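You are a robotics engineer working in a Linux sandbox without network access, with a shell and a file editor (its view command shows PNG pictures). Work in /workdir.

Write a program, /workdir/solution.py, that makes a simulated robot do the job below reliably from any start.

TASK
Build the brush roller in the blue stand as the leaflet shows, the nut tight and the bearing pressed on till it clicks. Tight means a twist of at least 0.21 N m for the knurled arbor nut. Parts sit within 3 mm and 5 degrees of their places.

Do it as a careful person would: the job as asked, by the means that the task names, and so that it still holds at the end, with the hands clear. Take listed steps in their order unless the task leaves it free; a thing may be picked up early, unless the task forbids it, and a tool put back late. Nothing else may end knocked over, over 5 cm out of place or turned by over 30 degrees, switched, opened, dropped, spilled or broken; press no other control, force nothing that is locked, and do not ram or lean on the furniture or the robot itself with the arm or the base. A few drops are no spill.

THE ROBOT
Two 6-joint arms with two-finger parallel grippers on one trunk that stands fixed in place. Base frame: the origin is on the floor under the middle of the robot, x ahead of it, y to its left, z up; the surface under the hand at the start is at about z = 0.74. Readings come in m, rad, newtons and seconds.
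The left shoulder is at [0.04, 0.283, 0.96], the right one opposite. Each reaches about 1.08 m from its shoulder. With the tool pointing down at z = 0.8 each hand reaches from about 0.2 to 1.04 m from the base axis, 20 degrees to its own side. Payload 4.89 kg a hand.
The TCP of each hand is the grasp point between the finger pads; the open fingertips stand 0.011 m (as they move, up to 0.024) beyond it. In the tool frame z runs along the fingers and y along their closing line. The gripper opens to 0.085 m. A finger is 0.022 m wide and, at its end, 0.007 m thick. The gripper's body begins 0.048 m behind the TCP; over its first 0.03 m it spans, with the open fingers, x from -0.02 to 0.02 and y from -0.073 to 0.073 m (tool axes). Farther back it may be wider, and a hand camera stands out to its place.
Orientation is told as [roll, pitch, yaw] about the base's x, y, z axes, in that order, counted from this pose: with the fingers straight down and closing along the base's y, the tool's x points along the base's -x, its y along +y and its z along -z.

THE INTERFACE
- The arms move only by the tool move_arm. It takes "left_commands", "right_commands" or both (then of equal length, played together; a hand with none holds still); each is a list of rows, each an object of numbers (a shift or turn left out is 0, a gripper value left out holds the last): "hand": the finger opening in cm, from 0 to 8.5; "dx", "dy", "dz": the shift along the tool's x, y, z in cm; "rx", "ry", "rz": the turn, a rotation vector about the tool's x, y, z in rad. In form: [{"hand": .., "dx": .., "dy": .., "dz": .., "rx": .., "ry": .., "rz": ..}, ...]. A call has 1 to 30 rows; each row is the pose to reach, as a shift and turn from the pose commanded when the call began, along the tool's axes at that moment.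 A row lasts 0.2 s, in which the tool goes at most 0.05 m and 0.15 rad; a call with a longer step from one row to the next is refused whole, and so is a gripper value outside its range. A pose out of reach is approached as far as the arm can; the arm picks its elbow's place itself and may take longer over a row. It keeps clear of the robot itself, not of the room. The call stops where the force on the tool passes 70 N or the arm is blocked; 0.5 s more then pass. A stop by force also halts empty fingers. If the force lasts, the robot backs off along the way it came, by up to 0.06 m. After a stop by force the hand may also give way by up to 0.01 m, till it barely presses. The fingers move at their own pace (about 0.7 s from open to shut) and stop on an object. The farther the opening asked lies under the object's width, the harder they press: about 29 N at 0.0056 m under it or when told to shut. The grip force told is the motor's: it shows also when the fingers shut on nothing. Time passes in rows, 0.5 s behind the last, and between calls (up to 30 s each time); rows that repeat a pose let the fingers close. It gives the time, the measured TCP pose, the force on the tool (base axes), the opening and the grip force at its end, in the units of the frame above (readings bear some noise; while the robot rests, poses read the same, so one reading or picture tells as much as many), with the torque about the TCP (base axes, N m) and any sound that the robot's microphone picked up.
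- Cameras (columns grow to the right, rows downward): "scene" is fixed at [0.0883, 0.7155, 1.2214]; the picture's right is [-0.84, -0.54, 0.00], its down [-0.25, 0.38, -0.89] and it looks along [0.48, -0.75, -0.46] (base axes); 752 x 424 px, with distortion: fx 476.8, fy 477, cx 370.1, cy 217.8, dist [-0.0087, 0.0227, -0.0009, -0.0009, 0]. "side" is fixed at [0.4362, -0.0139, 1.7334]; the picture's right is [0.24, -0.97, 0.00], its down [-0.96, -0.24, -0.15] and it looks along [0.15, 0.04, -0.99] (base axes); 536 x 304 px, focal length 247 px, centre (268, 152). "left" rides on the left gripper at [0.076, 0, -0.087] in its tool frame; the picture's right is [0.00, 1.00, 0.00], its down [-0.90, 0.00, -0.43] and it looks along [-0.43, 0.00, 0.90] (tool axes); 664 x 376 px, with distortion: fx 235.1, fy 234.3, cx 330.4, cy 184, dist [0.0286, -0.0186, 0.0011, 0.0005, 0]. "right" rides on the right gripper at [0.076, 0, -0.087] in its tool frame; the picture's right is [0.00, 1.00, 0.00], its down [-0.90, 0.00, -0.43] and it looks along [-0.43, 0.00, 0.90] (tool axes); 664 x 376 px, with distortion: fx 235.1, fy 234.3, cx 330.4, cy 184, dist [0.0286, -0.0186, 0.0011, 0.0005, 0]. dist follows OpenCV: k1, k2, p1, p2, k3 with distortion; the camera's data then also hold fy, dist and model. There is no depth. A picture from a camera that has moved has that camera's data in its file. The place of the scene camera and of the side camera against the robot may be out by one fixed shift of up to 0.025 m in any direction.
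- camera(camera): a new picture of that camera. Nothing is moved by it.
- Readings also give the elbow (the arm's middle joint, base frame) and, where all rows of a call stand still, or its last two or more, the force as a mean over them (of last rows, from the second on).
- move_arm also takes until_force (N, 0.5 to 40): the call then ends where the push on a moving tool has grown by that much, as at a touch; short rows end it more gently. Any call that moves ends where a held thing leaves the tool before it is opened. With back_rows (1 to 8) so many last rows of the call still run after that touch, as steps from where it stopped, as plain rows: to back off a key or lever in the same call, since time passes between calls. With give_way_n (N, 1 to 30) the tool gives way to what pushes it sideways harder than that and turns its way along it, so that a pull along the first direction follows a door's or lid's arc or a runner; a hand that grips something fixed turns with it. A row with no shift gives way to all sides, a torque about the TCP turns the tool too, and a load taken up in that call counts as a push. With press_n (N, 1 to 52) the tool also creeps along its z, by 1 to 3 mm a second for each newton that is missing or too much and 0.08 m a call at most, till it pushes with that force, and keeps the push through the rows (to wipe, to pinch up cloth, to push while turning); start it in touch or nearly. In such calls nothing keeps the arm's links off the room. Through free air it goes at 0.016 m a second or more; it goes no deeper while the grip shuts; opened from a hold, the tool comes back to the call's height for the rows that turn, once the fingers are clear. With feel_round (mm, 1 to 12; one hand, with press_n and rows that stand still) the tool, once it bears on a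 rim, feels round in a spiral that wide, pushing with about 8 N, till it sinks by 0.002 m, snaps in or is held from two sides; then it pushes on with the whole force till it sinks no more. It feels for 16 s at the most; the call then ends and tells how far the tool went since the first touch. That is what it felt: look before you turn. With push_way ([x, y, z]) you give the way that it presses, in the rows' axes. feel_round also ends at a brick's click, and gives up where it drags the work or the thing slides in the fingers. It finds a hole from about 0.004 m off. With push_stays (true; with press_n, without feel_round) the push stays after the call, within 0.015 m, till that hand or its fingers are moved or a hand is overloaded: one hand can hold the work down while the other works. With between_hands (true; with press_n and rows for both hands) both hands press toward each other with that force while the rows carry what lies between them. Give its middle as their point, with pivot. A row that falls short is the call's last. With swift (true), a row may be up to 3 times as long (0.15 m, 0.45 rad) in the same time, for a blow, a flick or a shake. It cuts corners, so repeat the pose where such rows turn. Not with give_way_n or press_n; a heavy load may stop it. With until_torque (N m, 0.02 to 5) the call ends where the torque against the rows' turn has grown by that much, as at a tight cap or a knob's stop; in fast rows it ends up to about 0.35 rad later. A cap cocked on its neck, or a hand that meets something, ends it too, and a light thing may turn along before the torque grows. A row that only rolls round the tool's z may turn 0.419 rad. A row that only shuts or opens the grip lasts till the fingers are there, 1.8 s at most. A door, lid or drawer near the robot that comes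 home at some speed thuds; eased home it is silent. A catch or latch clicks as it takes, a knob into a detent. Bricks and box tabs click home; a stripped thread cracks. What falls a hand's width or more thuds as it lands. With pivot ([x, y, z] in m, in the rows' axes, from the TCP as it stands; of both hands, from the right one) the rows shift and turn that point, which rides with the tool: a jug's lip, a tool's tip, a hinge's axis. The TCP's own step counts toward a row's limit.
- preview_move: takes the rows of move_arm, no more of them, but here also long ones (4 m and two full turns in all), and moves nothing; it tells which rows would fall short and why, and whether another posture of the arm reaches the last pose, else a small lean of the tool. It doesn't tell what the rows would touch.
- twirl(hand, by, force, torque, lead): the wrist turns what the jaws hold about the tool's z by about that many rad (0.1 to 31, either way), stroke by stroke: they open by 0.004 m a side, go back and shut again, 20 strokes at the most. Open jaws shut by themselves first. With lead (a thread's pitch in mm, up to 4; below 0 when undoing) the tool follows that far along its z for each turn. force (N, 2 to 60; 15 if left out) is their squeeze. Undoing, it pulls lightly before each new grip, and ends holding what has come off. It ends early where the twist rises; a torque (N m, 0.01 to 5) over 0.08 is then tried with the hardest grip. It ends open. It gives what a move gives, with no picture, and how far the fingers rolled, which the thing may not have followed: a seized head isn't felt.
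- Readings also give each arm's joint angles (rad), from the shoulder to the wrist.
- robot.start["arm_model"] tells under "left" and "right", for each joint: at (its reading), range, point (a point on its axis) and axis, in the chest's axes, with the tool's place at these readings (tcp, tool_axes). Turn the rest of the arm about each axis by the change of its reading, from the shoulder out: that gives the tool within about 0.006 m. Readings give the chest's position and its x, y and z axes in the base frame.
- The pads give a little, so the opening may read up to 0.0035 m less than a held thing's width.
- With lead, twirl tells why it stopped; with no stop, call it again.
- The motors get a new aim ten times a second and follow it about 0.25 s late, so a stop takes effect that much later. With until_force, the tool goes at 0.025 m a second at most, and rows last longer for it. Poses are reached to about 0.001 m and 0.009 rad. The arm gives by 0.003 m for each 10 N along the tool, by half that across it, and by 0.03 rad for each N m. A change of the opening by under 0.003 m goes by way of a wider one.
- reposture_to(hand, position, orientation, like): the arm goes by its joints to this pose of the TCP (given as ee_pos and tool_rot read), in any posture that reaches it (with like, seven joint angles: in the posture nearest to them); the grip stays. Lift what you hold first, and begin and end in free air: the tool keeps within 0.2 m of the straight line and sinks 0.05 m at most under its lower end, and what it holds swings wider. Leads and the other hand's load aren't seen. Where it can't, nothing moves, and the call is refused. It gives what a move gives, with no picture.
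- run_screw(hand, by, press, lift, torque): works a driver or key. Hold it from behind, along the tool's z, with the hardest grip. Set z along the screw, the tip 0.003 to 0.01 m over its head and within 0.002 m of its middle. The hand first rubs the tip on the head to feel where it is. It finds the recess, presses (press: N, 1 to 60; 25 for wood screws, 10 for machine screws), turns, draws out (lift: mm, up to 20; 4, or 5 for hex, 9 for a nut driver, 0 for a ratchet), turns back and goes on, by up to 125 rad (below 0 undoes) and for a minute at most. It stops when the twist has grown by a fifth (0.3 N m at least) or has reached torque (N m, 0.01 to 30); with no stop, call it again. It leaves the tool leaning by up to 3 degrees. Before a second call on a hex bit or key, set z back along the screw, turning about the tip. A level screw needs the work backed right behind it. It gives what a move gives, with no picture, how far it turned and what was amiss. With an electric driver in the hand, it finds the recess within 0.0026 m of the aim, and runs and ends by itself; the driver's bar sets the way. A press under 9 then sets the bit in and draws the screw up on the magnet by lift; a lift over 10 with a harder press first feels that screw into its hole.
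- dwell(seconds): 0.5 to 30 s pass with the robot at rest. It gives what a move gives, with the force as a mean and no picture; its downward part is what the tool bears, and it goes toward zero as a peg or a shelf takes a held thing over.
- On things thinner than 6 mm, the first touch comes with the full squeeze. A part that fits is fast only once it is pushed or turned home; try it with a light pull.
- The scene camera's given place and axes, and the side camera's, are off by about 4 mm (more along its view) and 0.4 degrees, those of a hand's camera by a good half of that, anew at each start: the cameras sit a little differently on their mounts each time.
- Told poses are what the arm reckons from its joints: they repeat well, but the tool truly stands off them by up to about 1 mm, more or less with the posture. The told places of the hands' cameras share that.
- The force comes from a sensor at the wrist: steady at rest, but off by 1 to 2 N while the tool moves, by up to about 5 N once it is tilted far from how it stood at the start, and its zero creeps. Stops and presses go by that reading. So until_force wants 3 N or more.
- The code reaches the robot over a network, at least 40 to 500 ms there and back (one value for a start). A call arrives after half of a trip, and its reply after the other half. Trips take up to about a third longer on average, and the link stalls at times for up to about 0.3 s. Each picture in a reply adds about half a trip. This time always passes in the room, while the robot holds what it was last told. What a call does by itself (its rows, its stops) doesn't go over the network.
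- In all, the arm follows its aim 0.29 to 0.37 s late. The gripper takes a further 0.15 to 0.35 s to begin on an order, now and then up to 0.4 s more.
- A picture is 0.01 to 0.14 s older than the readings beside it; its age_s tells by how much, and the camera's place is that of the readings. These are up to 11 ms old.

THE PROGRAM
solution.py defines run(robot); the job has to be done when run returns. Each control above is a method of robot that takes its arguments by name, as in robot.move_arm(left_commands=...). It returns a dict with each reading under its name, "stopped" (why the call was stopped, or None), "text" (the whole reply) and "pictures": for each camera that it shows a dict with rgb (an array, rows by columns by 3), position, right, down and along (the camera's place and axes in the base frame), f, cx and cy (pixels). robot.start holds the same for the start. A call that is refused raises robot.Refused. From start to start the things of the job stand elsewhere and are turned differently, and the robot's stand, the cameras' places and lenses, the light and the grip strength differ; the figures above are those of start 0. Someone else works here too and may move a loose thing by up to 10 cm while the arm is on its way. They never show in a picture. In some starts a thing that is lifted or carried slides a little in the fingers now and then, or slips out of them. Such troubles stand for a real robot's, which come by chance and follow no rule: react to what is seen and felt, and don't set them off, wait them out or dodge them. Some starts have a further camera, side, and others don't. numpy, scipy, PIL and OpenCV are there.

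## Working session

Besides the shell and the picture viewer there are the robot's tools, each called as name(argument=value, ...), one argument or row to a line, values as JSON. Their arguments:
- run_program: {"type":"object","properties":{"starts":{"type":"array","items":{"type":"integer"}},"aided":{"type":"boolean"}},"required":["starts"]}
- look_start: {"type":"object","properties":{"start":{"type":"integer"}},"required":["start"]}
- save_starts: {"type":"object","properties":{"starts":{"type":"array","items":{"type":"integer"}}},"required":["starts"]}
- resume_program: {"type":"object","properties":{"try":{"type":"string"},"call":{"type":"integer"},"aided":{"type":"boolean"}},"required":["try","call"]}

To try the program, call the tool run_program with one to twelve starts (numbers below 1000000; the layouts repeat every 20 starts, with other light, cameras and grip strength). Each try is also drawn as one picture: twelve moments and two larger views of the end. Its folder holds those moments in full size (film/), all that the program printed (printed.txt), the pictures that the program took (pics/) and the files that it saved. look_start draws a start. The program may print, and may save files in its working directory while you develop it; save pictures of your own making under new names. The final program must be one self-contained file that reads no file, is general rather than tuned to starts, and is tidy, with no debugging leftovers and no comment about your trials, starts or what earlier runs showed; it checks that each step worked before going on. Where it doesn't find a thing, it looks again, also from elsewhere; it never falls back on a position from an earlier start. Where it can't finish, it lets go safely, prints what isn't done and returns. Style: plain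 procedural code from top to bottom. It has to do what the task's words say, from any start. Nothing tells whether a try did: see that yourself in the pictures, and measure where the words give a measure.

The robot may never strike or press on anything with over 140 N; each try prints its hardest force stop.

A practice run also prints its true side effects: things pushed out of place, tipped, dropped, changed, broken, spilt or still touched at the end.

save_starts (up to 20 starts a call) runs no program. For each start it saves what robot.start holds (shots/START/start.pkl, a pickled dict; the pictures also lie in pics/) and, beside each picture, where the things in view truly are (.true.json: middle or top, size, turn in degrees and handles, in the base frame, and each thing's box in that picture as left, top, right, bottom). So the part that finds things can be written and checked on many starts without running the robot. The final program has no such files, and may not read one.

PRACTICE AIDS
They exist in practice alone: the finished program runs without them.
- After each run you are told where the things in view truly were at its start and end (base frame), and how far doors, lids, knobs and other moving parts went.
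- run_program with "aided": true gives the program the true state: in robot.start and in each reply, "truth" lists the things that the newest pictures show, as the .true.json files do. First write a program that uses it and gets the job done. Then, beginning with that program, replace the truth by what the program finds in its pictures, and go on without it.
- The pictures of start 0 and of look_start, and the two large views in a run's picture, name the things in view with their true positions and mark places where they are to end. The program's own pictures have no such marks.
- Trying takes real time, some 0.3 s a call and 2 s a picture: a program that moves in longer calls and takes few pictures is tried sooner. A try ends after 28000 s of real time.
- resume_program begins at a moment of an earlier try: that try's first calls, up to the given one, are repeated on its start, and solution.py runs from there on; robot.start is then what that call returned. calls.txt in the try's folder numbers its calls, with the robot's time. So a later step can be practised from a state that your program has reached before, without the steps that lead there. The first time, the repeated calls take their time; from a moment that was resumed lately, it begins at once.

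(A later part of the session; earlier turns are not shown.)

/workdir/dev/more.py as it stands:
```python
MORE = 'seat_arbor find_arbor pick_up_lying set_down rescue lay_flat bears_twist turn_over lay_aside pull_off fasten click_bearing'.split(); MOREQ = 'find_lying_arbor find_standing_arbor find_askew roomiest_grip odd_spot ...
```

```bash
cd /workdir && ls dev && wc -l dev/main.py && cat dev/mk.sh && sed -n 1,330p dev/main.py
```

```text
__pycache__
base.py
data.py
debug.py
drops.py
exp_drop.py
exp_drop2.py
exp_drop3.py
exp_flipb.py
exp_flipn.py
exp_nut.py
exp_nut2.py
exp_rings.py
geo.py
main.py
mk.sh
mont.py
more.py
mounts.pkl
resume.py
runlog.py
show.py
summ.py
t_arb.py
t_arbor.py
t_arbor2.py
t_arbor3.py
t_arbor4.py
t_cal.py
t_close.py
t_crops.py
t_dims.py
t_find.py
t_find2.py
t_flip.py
t_hand.py
t_ik.py
t_miss.py
t_odd.py
t_reach.py
t_seat.py
t_seat2.py
t_seat3.py
t_seat4.py
t_seat5.py
t_stats.py
v0.py
v1.py
v2.py
v3.py
v3b.py
v4.py
1219 dev/main.py
#!/bin/bash
cd /workdir
if [ "$1" = clean ]; then cp dev/main.py solution.py; else (cat dev/main.py; echo "MORE=open"; ) >/dev/null; (cat dev/main.py; echo; cat dev/more.py; cat dev/debug.py) > solution.py; fi
python3 -m py_compile solution.py && rm -rf __pycache__ && wc -l solution.py
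"""Builds the brush roller: arbor into the stand, rings on in the leaflet's order, nut tight, bearing clicked on.

Things are found with the hand cameras: by their colour against the wooden table first, then by fitting their edges.
Lengths are in m. A ring's place is the middle of its top face, the arbor's the middle of its foot.
"""
import re

import cv2
import numpy as np
from scipy.optimize import least_squares
from scipy.spatial.transform import Rotation

ORDER = ('flange', 'steel brush', 'spacer', 'brass brush', 'spacer', 'nylon brush', 'flange', 'nut', 'bearing')

# Sizes, the radii of the circles seen on top, and the colours of face and rim against the wood (see TINT).
BRUSH = dict(radius=0.0275, height=0.021, circles=(0.016, 0.0085), wall=False)
PARTS = {
    'flange': dict(radius=0.021, height=0.0107, circles=(0.0207, 0.0088), wall=True,
                   face=(-0.8, -0.19, -0.43), rim=(-0.8, -0.14, -0.33)),
    'spacer': dict(radius=0.014, height=0.0107, circles=(0.0137, 0.0085), wall=True,
                   face=(0.22, -0.18, -0.4), rim=(-0.18, -0.01, -0.03)),
    'steel brush': dict(BRUSH, face=(-0.2, -0.55, -1.15), rim=(-0.15, -0.26, -0.6)),
    'brass brush': dict(BRUSH, face=(0.02, 0.01, 1.0), rim=(-0.76, 0.11, 1.33)),
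    'nylon brush': dict(BRUSH, face=(-0.4, 0.95, 0.2), rim=(-0.85, 0.8, 0.16)),
    'nut': dict(radius=0.0165, height=0.014, circles=(0.0163, 0.0087), wall=True,
                face=(-0.1, -0.03, 0.06), rim=(-0.35, 0.03, 0.13)),
    'bearing': dict(radius=0.016, height=0.010, circles=(0.0158, 0.0135, 0.009, 0.0062), wall=False,
                    face=(0.05, 0.21, 0.03), rim=(-0.2, -0.01, -0.07)),
}
# The stand's plate, block and socket: half length, half width, height.
PLATE, BLOCK, SOCKET = (0.0498, 0.060, 0.0125), (0.0262, 0.0262, 0.050), (0.0079, 0.0079, 0.050)
# Heights on the arbor over its foot.
SQUARE, COLLAR, GRIP, THREAD, SHOULDER, ARBOR = 0.032, 0.040, 0.147, 0.158, 0.164, 0.182
SHAFT, STUB, LEAD = 0.016, 0.012, 0.002
HOLDER = 0.008
TIGHT = 0.21

TABLE = 0.74
FOOT = TABLE + BLOCK[2] - SQUARE
TRAVEL = FOOT + ARBOR + 0.045
HIGH = 1.08
PALM = 0.046
MEETING = np.array([0.5, 0.0, 1.08])
UP = np.array([0.0, 0.0, 1.0])
LEVEL = np.eye(3)
DOWN = np.diag([-1.0, 1.0, -1.0])
CELL = 0.002
MAP = np.stack(np.meshgrid(np.arange(0.15, 1.15, CELL), np.arange(-0.75, 0.75, CELL), [0.0], indexing='ij'), -1)[:, :, 0]
# Log RGB to brightness, redness and yellowness.
TINT = np.array([[1 / 3, 1 / 3, 1 / 3], [1, -1, 0], [0.5, 0.5, -1]], np.float32)
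# Where the hands look from, round by round: x, y, z and forward tilt.
LOOKOUTS = (
    ((0.50, -0.22, 1.06, 0.0), (0.74, -0.20, 1.06, 0.2), (0.50, 0.28, 1.06, 0.0), (0.74, 0.28, 1.06, 0.2)),
    ((0.62, -0.38, 1.0, 0.0), (0.76, -0.05, 1.0, 0.2), (0.52, -0.03, 1.0, 0.0),
     (0.52, 0.15, 1.0, 0.0), (0.78, 0.15, 1.0, 0.2), (0.66, 0.44, 1.0, 0.0)),
    ((0.36, -0.25, 1.02, 0.0), (0.80, -0.35, 1.02, 0.3), (0.64, -0.12, 1.02, 0.0),
     (0.64, 0.10, 1.02, 0.0), (0.80, 0.40, 1.02, 0.3), (0.36, 0.25, 1.02, 0.0)),
)


# ---------------------------------------------------------------- pictures

def turned(roll=0.0, pitch=0.0, yaw=0.0):
    return Rotation.from_euler('xyz', [roll, pitch, yaw]).as_matrix()


def at_height(place, z):
    return np.array([place[0], place[1], z])


def apart(a, b):
    return np.hypot(a[0] - b[0], a[1] - b[1])


def distance_to(place):
    return np.hypot(MAP[..., 0] - place[0], MAP[..., 1] - place[1])


def against_wood(rgb):
    """Each pixel's tint less that of the bare table round it, which takes out the light and the colour cast."""
    tint = np.log(rgb + 4) @ TINT.T
    woody = (np.abs(tint[..., 1] - 0.23) < 0.15) & (np.abs(tint[..., 2] - 0.5) < 0.25)
    woody[int(0.55 * len(rgb)):] = False
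    usual = np.median(tint[woody] if woody.any() else tint[0], 0)
    weight = (np.abs(tint - usual) < [0.7, 0.07, 0.13]).all(-1).astype(np.float32)[..., None] + 1e-4
    nearby = cv2.GaussianBlur(weight * np.where(weight > 1, tint, usual), (0, 0), 22)
    return tint - nearby / cv2.GaussianBlur(weight, (0, 0), 22)[..., None]


def remount(view, mount):
    """The view with its camera shifted and turned on its mount."""
    axes = Rotation.from_rotvec(mount[3:]).as_matrix() @ view['told axes']
    return dict(view, axes=axes, eye=view['told eye'] + mount[:3] @ view['told axes'])


def make_view(picture, mount):
    rgb = cv2.GaussianBlur(picture['rgb'].astype(np.float32), (0, 0), 0.6)
    view = {'tint': against_wood(rgb),
            'across': cv2.Scharr(rgb, cv2.CV_32F, 1, 0) / 32,
            'downward': cv2.Scharr(rgb, cv2.CV_32F, 0, 1) / 32,
            'told eye': np.array(picture['position'], float),
            'told axes': np.array([picture['right'], picture['down'], picture['along']], float),
            'focal': np.array([picture['f'], picture.get('fy', picture['f'])]),
            'centre': np.array([picture['cx'], picture['cy']]) - 1.0,
            'dist': picture.get('dist', np.zeros(5))}
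    return remount(view, mount)


def project(view, points):
    local = (points - view['eye']) @ view['axes'].T
    depth = np.maximum(local[..., 2], 1e-3)
    x, y = local[..., 0] / depth, local[..., 1] / depth
    k1, k2, p1, p2, k3 = view['dist']
    r2 = np.minimum(x * x + y * y, 3.0)
    gain = 1 + r2 * (k1 + r2 * (k2 + r2 * k3))
    bent = np.stack([x * gain + 2 * p1 * x * y + p2 * (r2 + 2 * x * x),
                     y * gain + 2 * p2 * x * y + p1 * (r2 + 2 * y * y)], -1)
    return bent * view['focal'] + view['centre']


def sample(image, pixels):
    flat = np.clip(pixels, -9, 9999).reshape(-1, 2).astype(np.float32)
    padded = np.pad(flat, ((0, -len(flat) % 1024), (0, 0))).reshape(-1, 1024, 2)
    values = cv2.remap(image, padded, None, cv2.INTER_LINEAR)
    return values.reshape(-1, 3)[:len(flat)].reshape(*pixels.shape[:-1], 3)


def in_sight(view, points):
    """Whether points show in the part of the picture that the fingers leave free, and not too slantwise."""
    height, width = view['tint'].shape[:2]
    share = project(view, points) / [width, height]
    steep = np.linalg.norm((points - view['eye'])[..., :2], axis=-1) < 1.3 * (view['eye'][2] - points[..., 2])
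    return steep & (np.abs(share - [0.5, 0.28]) < [0.495, 0.275]).all(-1)


# ---------------------------------------------------------------- fitting edges

def arc(radius, z, middle=0.0, span=2 * np.pi, pieces=12):
    angle = middle + span * ((np.arange(pieces)[:, None] + np.linspace(0, 1, 5)) / pieces - 0.5)
    return np.stack([radius * np.cos(angle), radius * np.sin(angle), np.full_like(angle, z)], -1)


def straight(a, b, pieces):
    share = (np.arange(pieces)[:, None] + np.linspace(0, 1, 5)) / pieces
    return np.array(a) + share[..., None] * (np.array(b) - np.array(a))


def stand_outline(eye):
    lines = []
    for (x, y, top), pieces in ((PLATE, 8), (BLOCK, 5), (SOCKET, 2)):
        corners = np.array([[x, y], [-x, y], [-x, -y], [x, -y]])
        for a, b in zip(corners, np.roll(corners, 1, 0)):
            z = 0.0 if top == PLATE[2] and (eye[:2] - (a + b) / 2) @ (a + b) > 0 else top
            side = straight([*(a + 0.05 * (b - a)), z], [*(b + 0.05 * (a - b)), z], pieces)
            sight = side[:, 2, None] + np.linspace(0, 1, 80)[:, None] * (eye - side[:, 2, None])
            hidden = (np.abs(sight) < np.add(BLOCK, 0.004)).all(-1).any(-1)
            lines.append(side[~hidden | (top == BLOCK[2])])
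    return lines


def outline(kind, eye):
    """Short pieces of a thing's edges as they show from the eye, all in the thing's own axes."""
    facing = np.arctan2(eye[1], eye[0])
    if kind == 'stand':
        lines = stand_outline(eye)
    elif kind == 'tip':
        lines = [arc(0.0047, ARBOR, facing, pieces=8), arc(0.006, ARBOR - 0.0013, facing, 4.4, 6)]
    elif kind == 'arbor':
        lines = [arc(0.0138, COLLAR, facing, 4.4, 8), arc(0.0073, SHOULDER - 0.001, facing, 2.6, 4),
                 arc(0.0047, ARBOR, facing, pieces=8)]
        for side in turned(yaw=facing)[:, 1] * [[1], [-1]]:
            lines.append(straight(0.0078 * side + 0.05 * UP, 0.0078 * side + 0.13 * UP, 6))
            lines.append(straight(0.006 * side + 0.168 * UP, 0.006 * side + 0.18 * UP, 2))
    else:
        part = PARTS[kind]
        near, far = (0.0, 0.0004 - part['height']) if eye[2] > 0 else (-part['height'], -0.0004)
        lines = [arc(radius, near, facing) for radius in part['circles']]
        if part['wall'] and np.hypot(eye[0], eye[1]) > 2 * part['radius']:
            lines.append(arc(part['circles'][0], far, facing, 2.0, 4))
    return np.concatenate(lines)


def edge_pixels(view, lines):
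    pixels = project(view, lines)
    step = np.diff(pixels, axis=-2)
    normal = step[..., ::-1] * [1, -1] / (np.linalg.norm(step, axis=-1, keepdims=True) + 1e-9)
    return (pixels[..., 1:, :] + pixels[..., :-1, :]) / 2, normal


def contrast(view, middle, normal):
    change = sample(view['across'], middle) * normal[..., :1] + sample(view['downward'], middle) * normal[..., 1:]
    return np.linalg.norm(change.mean(-2), axis=-1)


def fit(views, kind, place, frame, shift, turn=(0, 0, 0), step=0.001, rounds=3):
    """Searches shifts and turns along the frame's axes, ever finer, for the pose with the sharpest edges."""
    outlines = [outline(kind, frame.T @ (view['eye'] - place)) for view in views]
    reach, best = np.array([*shift, *turn], float), np.zeros(6)
    steps = step * np.repeat([1.0, 8 if kind == 'arbor' else 25 if kind == 'stand' else 60], 3)
    for _ in range(rounds):
        spans = [np.arange(-round(far / each), round(far / each) + 1) * each for far, each in zip(reach, steps)]
        trials = best + np.stack(np.meshgrid(*spans, indexing='ij'), -1).reshape(-1, 6)
        places, frames = place + trials[:, :3] @ frame.T, frame @ Rotation.from_rotvec(trials[:, 3:]).as_matrix()
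        sharpness = np.zeros(len(trials))
        for view, lines in zip(views, outlines):
            for some in np.array_split(np.arange(len(trials)), len(trials) // 1000 + 1):
                points = lines.reshape(-1, 3) @ frames[some].transpose(0, 2, 1) + places[some, None]
                sharpness[some] += np.sqrt(contrast(view, *edge_pixels(view, points.reshape(-1, *lines.shape)))).mean(-1)
        k = sharpness.argmax()
        best, reach, steps = trials[k], steps * (reach > 0), steps / 3
    return places[k], frames[k], sharpness[k] / len(views)


def fit_mount(views, place, frame):
    """How the camera truly sits on its mount, and where the stand is, from views of the stand from two sides."""
    poses = [fit([view], 'stand', place, frame, (0.009, 0.009, 0), (0, 0, 0.025), rounds=2)[:2] for view in views]
    guess = np.array([0, 0, 0, 0, 0, 0, place[0], place[1], np.arctan2(frame[1, 0], frame[0, 0])])

    def misses(guess, edges):
        all_misses = [0.6 * guess[:6] / np.repeat([0.002, 0.004], 3)]
        for view, points, found, normals in edges:
            points = at_height(guess[6:], TABLE) + points @ turned(yaw=guess[8]).T
            miss = ((project(remount(view, guess[:6]), points) - found) * normals).sum(1)
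            all_misses.append(miss / (1 + (miss / 0.5) ** 2) ** 0.25)
        return np.concatenate(all_misses)

    for reach in (3.0, 2.0, 2.0, 1.5):
        edges, shifts = [], np.linspace(-reach, reach, 41)
        for view, (place, frame) in zip(views, poses):
            view = remount(view, guess[:6])
            lines = outline('stand', frame.T @ (view['eye'] - place))
            middle, normal = edge_pixels(view, place + lines @ frame.T)
            strength = contrast(view, middle + shifts[:, None, None, None] * normal, normal)
            best = strength.argmax(0)
            good = (best > 0) & (best < len(shifts) - 1) & (strength.max(0) > 1.5)
            found = middle.mean(1) + shifts[best, None] * normal.mean(1)
            edges.append((view, lines[good, 2], found[good], normal.mean(1)[good]))
        result = least_squares(misses, guess, x_scale=0.001, args=(edges,))
        guess = result.x
        poses = [(at_height(guess[6:], TABLE), turned(yaw=guess[8]))] * len(views)
    return guess[:6], poses[0], np.median(np.abs(result.fun))


# ---------------------------------------------------------------- finding things

def overhead(view, height):
    """The picture laid on the map at this height over the table, and which of the map it covers."""
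    points = MAP + (TABLE + height) * UP
    return sample(view['tint'], project(view, points)), in_sight(view, points)


def share_of_views(views, height, test):
    maps = [overhead(view, height) for view in views]
    return sum(1.0 * (test(tint) & seen) for tint, seen in maps) / np.maximum(sum(1 * seen for _, seen in maps), 1)


def is_wood(tint):
    return (np.abs(tint - [-0.1, 0, 0]) < [0.5, 0.1, 0.2]).all(-1)


def is_blue(tint):
    return (tint[..., 1] < -0.55) & (tint[..., 2] < -0.8)


def is_grey(tint):
    return (np.abs(tint[..., 1:] - [-0.2, -0.42]) < [0.16, 0.28]).all(-1)


def is_steel(tint):
    return (tint[..., 1] > -0.45) & (tint[..., 2] < -0.17)


def is_backdrop(tint):
    return is_wood(tint) | is_blue(tint)


def ring_mean(image, inner, outer):
    reach = np.arange(-int(outer / CELL), int(outer / CELL) + 1) * CELL
    radius = np.hypot(reach, reach[:, None])
    kernel = ((radius >= inner) & (radius <= outer)).astype(np.float32)
    return cv2.filter2D(image.astype(np.float32), -1, kernel / kernel.sum())


def peaks(score, least, count):
    """The best cells of a map, well apart."""
    score, cells = score.copy(), []
    while len(cells) < count and score.max() > least:
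        cells.append(np.unravel_index(score.argmax(), score.shape))
        score[distance_to(MAP[cells[-1]]) < 0.025] = least
    return cells


def colour_miss(tint, kind, zone):
    expected = np.array(PARTS[kind][zone])
    slack = np.array([0.28, 0.05, 0.1]) + [0.1, 0.2, 0.2] * np.abs(expected)
    return (((tint - expected) / slack) ** 2).sum(-1) * (0.4 if kind == 'bearing' else 1)


def tints_round(view, place, radius, middle=0.0, span=2 * np.pi):
    """The tints along an arc; near the camera over a wider band, so that they blur as they do from afar."""
    band = 0.0042 * np.sqrt(max(0, 1 - (np.linalg.norm(view['eye'] - place) / 0.25) ** 2))
    points = [arc(radius + off, 0.0, middle, span).reshape(-1, 3) for off in np.linspace(-band, band, 7)]
    return sample(view['tint'], project(view, place + np.array(points))).mean(0)


def unlikeness(view, kind, place, sharpness):
    """How little the picture at this place looks like such a part: under 5 it passes for one."""
    bore, face, rim = (tints_round(view, place, radius) for radius in (0.003, 0.0115, 0.0185))
    colours = colour_miss(face, kind, 'face').mean() + 0.5 * colour_miss(rim.mean(0), kind, 'rim')
    too_light = max(0, bore[:, 0].mean() + (1.0 if kind == 'nut' else 0.3))
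    return colours + 15 * too_light + 5 * max(0, 4 - sharpness)


def find_parts(view):
    found = []
    for kind, part in PARTS.items():
        tint, seen = overhead(view, part['height'])
        crowded = 15 * np.maximum(0, 0.45 - ring_mean(is_wood(tint), 0.034, 0.042))
        miss = ring_mean(np.minimum(colour_miss(tint, kind, 'face'), 20), 0.010, 0.013) + crowded
        miss += 6 * np.maximum(ring_mean(tint[..., 0], 0, 0.005) + 1.3, 0) + 99 * (ring_mean(seen, 0, 0.02) < 0.99)
        for cell in peaks(-miss, -8, 6):
            place = at_height(MAP[cell], TABLE + part['height'])
            place, _, sharpness = fit([view], kind, place, LEVEL, (0.004, 0.004, 0), rounds=2)
            found.append(dict(kind=kind, place=place, miss=unlikeness(view, kind, place, sharpness) + crowded[cell]))
    kept = []
    for part in sorted(found, key=lambda part: part['miss']):
        if part['miss'] < 5 and all(apart(part['place'], other['place']) > 0.025 for other in kept):
            kept.append(part)
    return kept
```

```bash
cd /workdir && sed -n 330,760p dev/main.py
```

```text
def steepest(views, place):
    """The view that shows this place best, or None."""
    showing = [view for view in views if in_sight(view, place + arc(0.025, 0.0)).all()]
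    return min(showing, key=lambda view: apart(view['eye'], place), default=None)


def find_stand(views):
    blue, wood = share_of_views(views, PLATE[2], is_blue), share_of_views(views, PLATE[2], is_wood)
    score = np.minimum(ring_mean(blue, 0.036, 0.05), 0.7) + ring_mean(wood, 0.085, 0.1) - ring_mean(wood, 0, 0.055)
    for cell in peaks(score, 1.0, 2):
        place = at_height(MAP[cell], TABLE)
        view = steepest(views, place)
        if view:
            place, frame, _ = fit([view], 'stand', place, LEVEL, (0.016, 0.016, 0), (0, 0, np.pi / 2), 0.002, 1)
            place, frame, sharpness = fit([view], 'stand', place, frame, (0.003, 0.003, 0), (0, 0, 0.05), rounds=2)
            if sharpness > 2.7:
                return place, frame
    return None


def find_holders(views):
    """Places that look like the arbor's grey holder, the likeliest first."""
    grey, wood = share_of_views(views, HOLDER, is_grey), share_of_views(views, HOLDER, is_wood)
    score = ring_mean(grey, 0, 0.026) + ring_mean(wood, 0.04, 0.05) - ring_mean(wood, 0.021, 0.025)
    return [at_height(MAP[cell], TABLE + HOLDER) for cell in peaks(score, 1.1, 3)]


def find_lying_arbor(views, area):
    """The middle of the arbor and its heading from foot to top if it lies in this area of the map, else None."""
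    # Its shape from above, zone by zone: weight, from and to along it, from and to beside it.
    zones = ((1.0, 0.0, ARBOR, 0.0, 0.005), (-1.0, 0.0, ARBOR, 0.015, 0.021), (0.3, SQUARE, COLLAR, 0.008, 0.014),
             (-0.15, 0.012, 0.027, 0.01, 0.014), (-0.15, 0.045, 0.06, 0.01, 0.014),
             (-0.1, -0.014, -0.002, 0.0, 0.008), (-0.1, ARBOR + 0.002, ARBOR + 0.014, 0.0, 0.008))
    covered = (1 - share_of_views(views, 0.012, is_backdrop)).astype(np.float32)
    grid = np.stack(np.meshgrid(*[np.arange(-55, 56) * CELL] * 2, indexing='ij'), -1)
    found, best = None, 0.7
    for heading in np.arange(0, 2 * np.pi, 0.04):
        along, beside = (grid @ turned(yaw=heading)[:2, :2] + [ARBOR / 2, 0]).transpose(2, 0, 1)
        kernel = np.zeros(along.shape, np.float32)
        for weight, start, end, inner, outer in zones:
            zone = (along >= start) & (along <= end) & (np.abs(beside) >= inner) & (np.abs(beside) <= outer)
            kernel += weight * zone / zone.sum()
        score = cv2.filter2D(covered, -1, kernel, borderType=cv2.BORDER_REPLICATE) * area
        for cell in peaks(score, best, 1):
            found, best = (at_height(MAP[cell], TABLE + 0.011), heading), score[cell]
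    return found


def find_standing_arbor(views, near):
    """The foot of the arbor and no heading if it stands about here, on the table or on anything low, else None."""
    lifts, scores = np.arange(0, BLOCK[2] + 0.001, 0.005), []
    for lift in lifts:
        # The polished shaft mirrors the table; only the tip, the thread and the collar show as steel.
        score = 0
        for z, inner, outer in ((ARBOR, 0.0, 0.004), (GRIP, 0.0, 0.005), (COLLAR, 0.009, 0.013)):
            steel = share_of_views(views, lift + z, is_steel)
            score += (ring_mean(steel, inner, outer) - 0.5 * ring_mean(steel, 0.017, 0.022)) / 3
        scores.append(score * (distance_to(near) < 0.15))
    score, lift = np.max(scores, 0), lifts[np.argmax(scores, 0)]
    for cell in peaks(score, 0.65, 3):
        place = at_height(MAP[cell], TABLE + lift[cell])
        showing = [view for view in views if in_sight(view, place + 0.1 * UP)]
        if len(showing) > 1:
            place, _, sharpness = fit(showing, 'arbor', place, LEVEL, (0.004, 0.004, 0.012), step=0.002)
            if sharpness * score[cell] > 2.2:
                return place, None
    return None


def face_miss(views, kind, place, frame):
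    """How far the colour of a ring in this pose is from that of its kind. A slanted face may be lighter or darker."""
    part, misses = PARTS[kind], []
    for view in views:
        eye = frame.T @ (view['eye'] - place)
        if abs(eye[2]) > 0.5 * np.linalg.norm(eye):
            face = place + arc(0.0112, 0.0 if eye[2] > 0 else -part['height']) @ frame.T
            tints = part['face'] + (sample(view['tint'], project(view, face)) - part['face']) * [0.4, 1, 1]
            misses.append(np.minimum(colour_miss(tints, kind, 'face'), 20).mean())
    return np.mean(misses or [8])


def find_askew(views, kind, spot):
    """The middle and the axis of a ring that lies about here in any way, or None."""
    half, poses = PARTS[kind]['height'] / 2, []
    for tilt, count, step in ((0.0, 1, 0.0), (0.4, 6, np.pi / 3), (0.8, 10, np.pi / 5), (np.pi / 2, 8, np.pi / 8)):
        for frame in (turned(pitch=tilt, yaw=k * step) for k in range(count)):
            place = at_height(spot, TABLE + 0.017) + half * frame[:, 2]
            poses.append(fit(views, kind, place, frame, (0.012, 0.012, 0.012), step=0.002, rounds=1))
    found, best = None, 3.3
    for place, frame, _ in sorted(poses, key=lambda pose: -pose[2])[:4]:
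        place, frame, sharpness = fit(views, kind, place, frame, (0.002, 0.002, 0.002), (0.24, 0.24, 0), 0.002, 2)
        likeness = sharpness - 0.1 * face_miss(views, kind, place, frame)
        if likeness > best:
            found, best = (place - half * frame[:, 2], frame[:, 2]), likeness
    return found


# ---------------------------------------------------------------- moving

def reading(arm, name):
    return np.array(arm['reply'][arm['name'] + '_' + name])


def measured_pose(arm):
    return reading(arm, 'ee_pos'), turned(*reading(arm, 'tool_rot')) @ DOWN


def yaw_of(frame):
    return np.arctan2(-frame[0, 1], frame[1, 1])


def wrist(arm):
    """How far the hand is yawed from the middle of its wrist's range."""
    return arm['side'] * reading(arm, 'joint angles')[-1]


def finger_reach(opening):
    """How far the fingertips stand beyond the TCP: the fingers swing on links."""
    return np.sqrt(0.0573 ** 2 - (opening / 2 - 0.0055) ** 2) - 0.0327


def send(arm, steps, place, frame, opening=None, **guard):
    """Plays rows and keeps track of the commanded pose. Returns whether the call was stopped."""
    rows = [dict(zip(('dx', 'dy', 'dz', 'rx', 'ry', 'rz'), map(float, step * np.repeat([100, 1], 3)))) for step in steps]
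    if opening is not None:
        rows = [dict(row, hand=100 * float(opening)) for row in rows]
    arm['reply'] = arm['robot'].move_arm(**{arm['name'] + '_commands': rows}, **guard)
    stopped = bool(arm['reply']['stopped'])
    arm['clicked'] |= bool(re.search(r'heard.*(snap|click)', arm['reply']['text']))
    true_place, true_frame = measured_pose(arm)
    trust = 1.0 if stopped or 'press_n' in guard or np.linalg.norm(true_place - place) > 0.004 else 0.3
    arm['place'] = place + trust * (true_place - place)
    arm['frame'] = frame @ Rotation.from_rotvec(trust * Rotation.from_matrix(frame.T @ true_frame).as_rotvec()).as_matrix()
    return stopped


def move(arm, place, frame=None, opening=None, step=0.045, hold=1, **guard):
    frame = arm['frame'] if frame is None else frame
    shift, turn = arm['frame'].T @ (place - arm['place']), Rotation.from_matrix(arm['frame'].T @ frame).as_rotvec()
    count = int(max(np.linalg.norm(shift) / step, np.linalg.norm(turn) / 0.14)) + 1
    if count + hold > 30:
        halfway = (arm['place'] + place) / 2, arm['frame'] @ Rotation.from_rotvec(turn / 2).as_matrix()
        return move(arm, *halfway, opening, step, 0, **guard) or move(arm, place, frame, opening, step, hold, **guard)
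    shares = np.minimum(np.arange(1, count + hold + 1) / count, 1)
    return send(arm, shares[:, None] * np.concatenate([shift, turn]), place, frame, opening, **guard)


def roll(arm, angle, sink=0.0, step=0.4, hold=0, **guard):
    """Turns the hand about its own axis, clockwise from above, and sinks along it."""
    count = int(abs(angle) / step) + 1
    shares = np.minimum(np.arange(1, count + hold + 1) / count, 1)
    place, frame = arm['place'] + sink * arm['frame'][:, 2], arm['frame'] @ turned(yaw=angle)
    return send(arm, shares[:, None] * np.array([0, 0, sink, 0, 0, angle]), place, frame, **guard)


def turn_to(arm, yaw):
    goal = (yaw - yaw_of(arm['frame']) + wrist(arm) + np.pi) % (2 * np.pi) - np.pi
    for _ in range(5):
        if abs(wrist(arm) - goal) < 0.15:
            return
        roll(arm, np.clip(wrist(arm) - goal, -3, 3))
    raise RuntimeError('the wrist is blocked')


def set_fingers(arm, opening):
    send(arm, np.zeros((2, 6)), arm['place'], arm['frame'], opening)


def holds(arm, width):
    return abs(reading(arm, 'gripper_width') - width) < 0.003


def look(arm):
    return make_view(arm['robot'].camera(camera=arm['name'])['pictures'][arm['name']], arm['mount'])


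def within_reach(arm, place):
    """The place, drawn in toward the arm's base if the upright hand can't get that far."""
    reach = np.hypot(np.sqrt(0.817 ** 2 - (place[2] - 0.718) ** 2) + 0.1, 0.133) - 0.018
    base = np.array([0.06, 0.42 * arm['side'], place[2]])
    return base + (place - base) * min(1, reach / apart(place, base))


def rise(arm):
    if arm['place'][2] < TRAVEL - 0.005:
        move(arm, within_reach(arm, at_height(arm['place'], TRAVEL)), step=0.035, hold=0)


def travel(arm, place, z=TRAVEL, opening=None, pitch=0.0, step=0.045):
    """Goes over everything on the table to above this place, the hand unturned."""
    rise(arm)
    turn_to(arm, 0.0)
    arm['parked'] = False
    move(arm, within_reach(arm, at_height(place, z)), turned(pitch=pitch) @ DOWN, opening, step)


def park(arm):
    if not arm['parked']:
        travel(arm, arm['rest'], arm['rest'][2])
        arm['parked'] = True


def other_arm(job, arm):
    return next(other for other in job['arms'] if other is not arm)


def arm_for(job, place):
    """The arm to work at this place; the other gets out of its way."""
    arm, other = sorted(job['arms'], key=lambda arm: 0.02 * arm['parked'] - arm['side'] * place[1])
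    park(other)
    return arm


def beside_known(job, margin):
    """The map without the stand's block, the holder, the known parts and this much round them."""
    known = [(part['place'], PARTS[part['kind']]['radius']) for part in job['parts']]
    known += [(job['stand'][0], 0.031), (job['holder'], 0.025)]
    return np.all([distance_to(place) > radius + margin for place, radius in known], 0)


def unknown_ground(job):
    """The part of the map where neither the table nor a thing of the job has been seen."""
    return ~job['bare'] & beside_known(job, 0.01) & (distance_to(job['stand'][0]) > 0.09)


def under_large_things(job):
    """The part of the map that is off the table or under large things such as the leaflet."""
    return cv2.morphologyEx(unknown_ground(job).astype(np.uint8), cv2.MORPH_OPEN, np.ones((31, 31), np.uint8)) > 0


def bare_spot(job, arm):
    """A place on the table, at this arm's side, with nothing near it."""
    roomy = (ring_mean(job['bare'], 0, 0.07) > 0.97) & beside_known(job, 0.07)
    cost = distance_to((0.47, 0.45 * arm['side'])) + 9 * ~roomy
    return at_height(MAP[np.unravel_index(cost.argmin(), cost.shape)], TABLE)


def obstacles(job, near):
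    """Level discs round this place that the hand must keep clear of: x, y, z and radius."""
    (stand, frame), holder = job['stand'], job['holder']
    arbor = at_height(stand, FOOT) if job['stack'] else holder
    things = [(*part['place'], PARTS[part['kind']]['radius']) for part in job['parts']]
    things += [(*holder, 0.034), (*(holder + SQUARE * UP), 0.017)]
    things += [(*(arbor + z * UP), 0.009) for z in np.linspace(COLLAR, ARBOR, 12)]
    if job['stack']:
        things += [(*at_height(stand, z), BRUSH['radius']) for z in np.linspace(FOOT + COLLAR, job['stack'], 10)]
    for x, y, top in (PLATE, BLOCK):
        for edge in np.linspace(-1, 1, 13):
            for point in ((edge * x, y), (edge * x, -y), (x, edge * y), (-x, edge * y)):
                things.append((*(stand + frame @ [*point, top]), 0.0))
    things = np.array(things + [(x, y, TRAVEL, 0.0) for x, y, _ in MAP[::4, ::4][under_large_things(job)[::4, ::4]]])
    return things[np.hypot(*(things[:, :2] - near[:2]).T) < 0.25]


def clearance(things, place, frame, opening):
    """The least sideways gap between the obstacles and the hand: fingers, links, body and camera."""
    local, gap = (things[:, :3] - place) @ frame, 1.0
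    boxes = ((-0.011, 0.011, opening / 2 + 0.01, 0.028), (-0.014, 0.014, opening / 2 + 0.022, -0.011),
             (-0.02, 0.02, 0.073, -0.036), (-0.04, 0.1, 0.045, -0.058))
    for x_from, x_to, half_width, tip in boxes:
        outside = np.abs(local[:, :2] - [(x_from + x_to) / 2, 0]) - [(x_to - x_from) / 2, half_width]
        gaps = np.linalg.norm(np.maximum(outside, 0), axis=1) + np.minimum(outside.max(1), 0) - things[:, 3]
        gap = min(gap, gaps[local[:, 2] < tip].min(initial=1.0))
    return gap


def clear_yaw(job, arm, place, opening, wish=0.0):
    """The yaw near the wish in which the hand gets from where it hovers down to the place with room to spare."""
    things, way = obstacles(job, place), np.linspace(arm['place'], place, 5)
    yaws = yaw_of(arm['frame']) - wrist(arm) + np.linspace(-2.9, 2.9, 59)
    gaps = np.array([min(clearance(things, spot, turned(yaw=yaw) @ DOWN, opening) for spot in way) for yaw in yaws])
    best = (np.minimum(gaps, 0.02) - 0.002 * np.abs(yaws - wish)).argmax()
    return yaws[best], gaps[best]


def in_hand(arm, place, frame):
    """A pose in the tool's axes."""
    tool_place, tool_frame = measured_pose(arm)
    return tool_frame.T @ (place - tool_place), tool_frame.T @ frame


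def from_hand(arm, held):
    tool_place, tool_frame = measured_pose(arm)
    return tool_place + tool_frame @ held[0], tool_frame @ held[1]


def bring(arm, held, place, yaw=0.0, **how):
    """Moves the held thing, upright, to the place."""
    frame = turned(yaw=yaw) @ held[1].T
    return move(arm, place - frame @ held[0], frame, **how)


def carries(arm):
    """Whether the hand still has its load. Over the stand, fingers that lost a ring may have shut on the arbor."""
    if not arm['load'] or holds(arm, 0.0):
        return False
    return holds(arm, arm['load']['width']) or apart(arm['place'], arm['stand']) > 0.02


def set_down(arm):
    """Sets what the hand still holds down at its home, lets go and rises."""
    load = arm['load']
    if carries(arm):
        travel(arm, load['home'], step=0.025)
    if carries(arm):
        bring(arm, load['held'], at_height(load['home'], from_hand(arm, load['held'])[0][2]), hold=2)
        bring(arm, load['held'], load['home'] - 0.01 * UP, step=0.004, until_force=5)
    set_fingers(arm, min(reading(arm, 'gripper_width') + 0.014, 0.085))
    arm['load'] = None
    rise(arm)
    set_fingers(arm, 0.085)


# ---------------------------------------------------------------- looking about

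def behind_roller(job, view, place):
    sight = np.linspace(place, view['eye'], 60)
    return ((np.hypot(*(sight - job['stand'][0])[:, :2].T) < 0.03) & (sight[:, 2] < (job['stack'] or 0) + 0.005)).any()


def on_fixture(job, view, place):
    """Whether what shows at this place is of the stand, the holder or the roller."""
    stand, frame = job['stand']
    on_plate = (np.abs(frame.T @ (place - stand))[:2] < PLATE[:2]).all()
    return on_plate or apart(place, job['holder']) < 0.038 or behind_roller(job, view, place)


def take_in(job, view):
    """Brings the list of loose parts and the map of bare table up to date, and returns the parts in the view."""
    tint, seen = overhead(view, 0.0)
    job['bare'] |= is_wood(tint) & seen
    found = [part for part in find_parts(view) if not on_fixture(job, view, part['place'])]
    job['parts'] = found + [old for old in job['parts'] if all(apart(old['place'], new['place']) > 0.025 for new in found)]
    return found


def survey(job, lookouts):
    views = []
    for x, y, z, tilt in lookouts:
        arm = arm_for(job, (x, y))
        travel(arm, (x, y), z, 0.085, -tilt)
        views.append(dict(look(arm), arm=arm))
    return views


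def round_about(place, z, spread):
    """Lookouts that show this place from four sides."""
    return [(place[0] + ahead, place[1] + aside, z, 0.0)
            for ahead, aside in ((-0.01, -spread), (0.09, -spread), (0.09, spread), (-0.01, spread))]


def confirm_arbor(job, place):
    """Looks from straight above whether the arbor stands about here, and returns its place or None."""
    arm = arm_for(job, place)
    travel(arm, place, max(TRAVEL, place[2] + ARBOR + 0.055), 0.085)
    place, _, sharpness = fit([look(arm)], 'arbor', place, LEVEL, (0.016, 0.016, 0), rounds=2)
    return place if sharpness > 2.4 else None


def calibrate(job, arm):
    """Looks at the stand from high and low and from two sides, to learn how this hand's camera sits."""
    park(other_arm(job, arm))
    stand, frame = job['stand']
    low, views = at_height(stand, TABLE + BLOCK[2] + 0.04), []
    travel(arm, stand, opening=0.085)
    for wish in (0.0, -2.6 * arm['side']):
        rise(arm)
        yaw, gap = clear_yaw(job, arm, low, 0.085, wish)
        turn_to(arm, yaw)
        move(arm, at_height(stand, TRAVEL), turned(yaw=yaw) @ DOWN)
        views.append(look(arm))
        if gap > 0.005:
            move(arm, low, step=0.035)
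            views.append(look(arm))
    arm['mount'], job['stand'], miss = fit_mount(views, stand, frame)
    if miss > 0.6:
        raise RuntimeError('the stand does not show clearly')
    arm['stand'] = job['stand'][0]


def get_bearings(job):
    """Finds the stand and the arbor, calibrates the cameras and lists the loose parts."""
    views = []
    for lookouts in LOOKOUTS:
        views += survey(job, lookouts)
        job['stand'] = find_stand(views)
        places = [place for place in find_holders(views) if job['stand'] and apart(place, job['stand'][0]) > 0.07]
        job['holder'] = next((place for place in (confirm_arbor(job, place) for place in places) if place is not None), None)
        if job['holder'] is not None:
            break
    else:
        raise RuntimeError('the stand and the arbor were not found')
    job['bare'] = share_of_views(views, 0.0, is_wood) > 0
    for arm in sorted(job['arms'], key=lambda arm: arm['side'] * job['holder'][1]):
        calibrate(job, arm)
    for view in views:
        take_in(job, remount(view, view['arm']['mount']))


# ---------------------------------------------------------------- the arbor

def grip_arbor(job, arm, place):
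    """Grips the standing arbor and lifts it. Returns whether it is in the hand."""
    place = confirm_arbor(job, place)
    if place is None:
        return False
    move(arm, arm['place'], opening=0.045, hold=0)
    move(arm, place + (ARBOR + 0.035) * UP)
    move(arm, place + GRIP * UP, step=0.005, until_force=6)
    place, _, sharpness = fit([look(arm)], 'arbor', place, LEVEL, (0.005, 0.005, 0.006))
    if sharpness < 2.4:
        return False
    move(arm, place + GRIP * UP)
    set_fingers(arm, 0.0)
    if not holds(arm, SHAFT):
        set_fingers(arm, 0.045)
        return False
    if apart(place, job['holder']) < 0.015:
        job['holder'] = at_height(place, TABLE + HOLDER)
    arm['load'] = dict(held=in_hand(arm, place, LEVEL), home=place, width=SHAFT)
    move(arm, arm['place'] + 0.07 * UP, step=0.012)
    return holds(arm, SHAFT)


def sink_arbor(arm, held, socket):
    """Sets the foot on the socket and turns it under a light push till the square drops in. Returns whether it did."""
    rim = TABLE + BLOCK[2]
    bring(arm, held, at_height(socket, rim + 0.005), step=0.02)
    bring(arm, held, at_height(socket, rim - 0.008), step=0.002, until_force=4)
```

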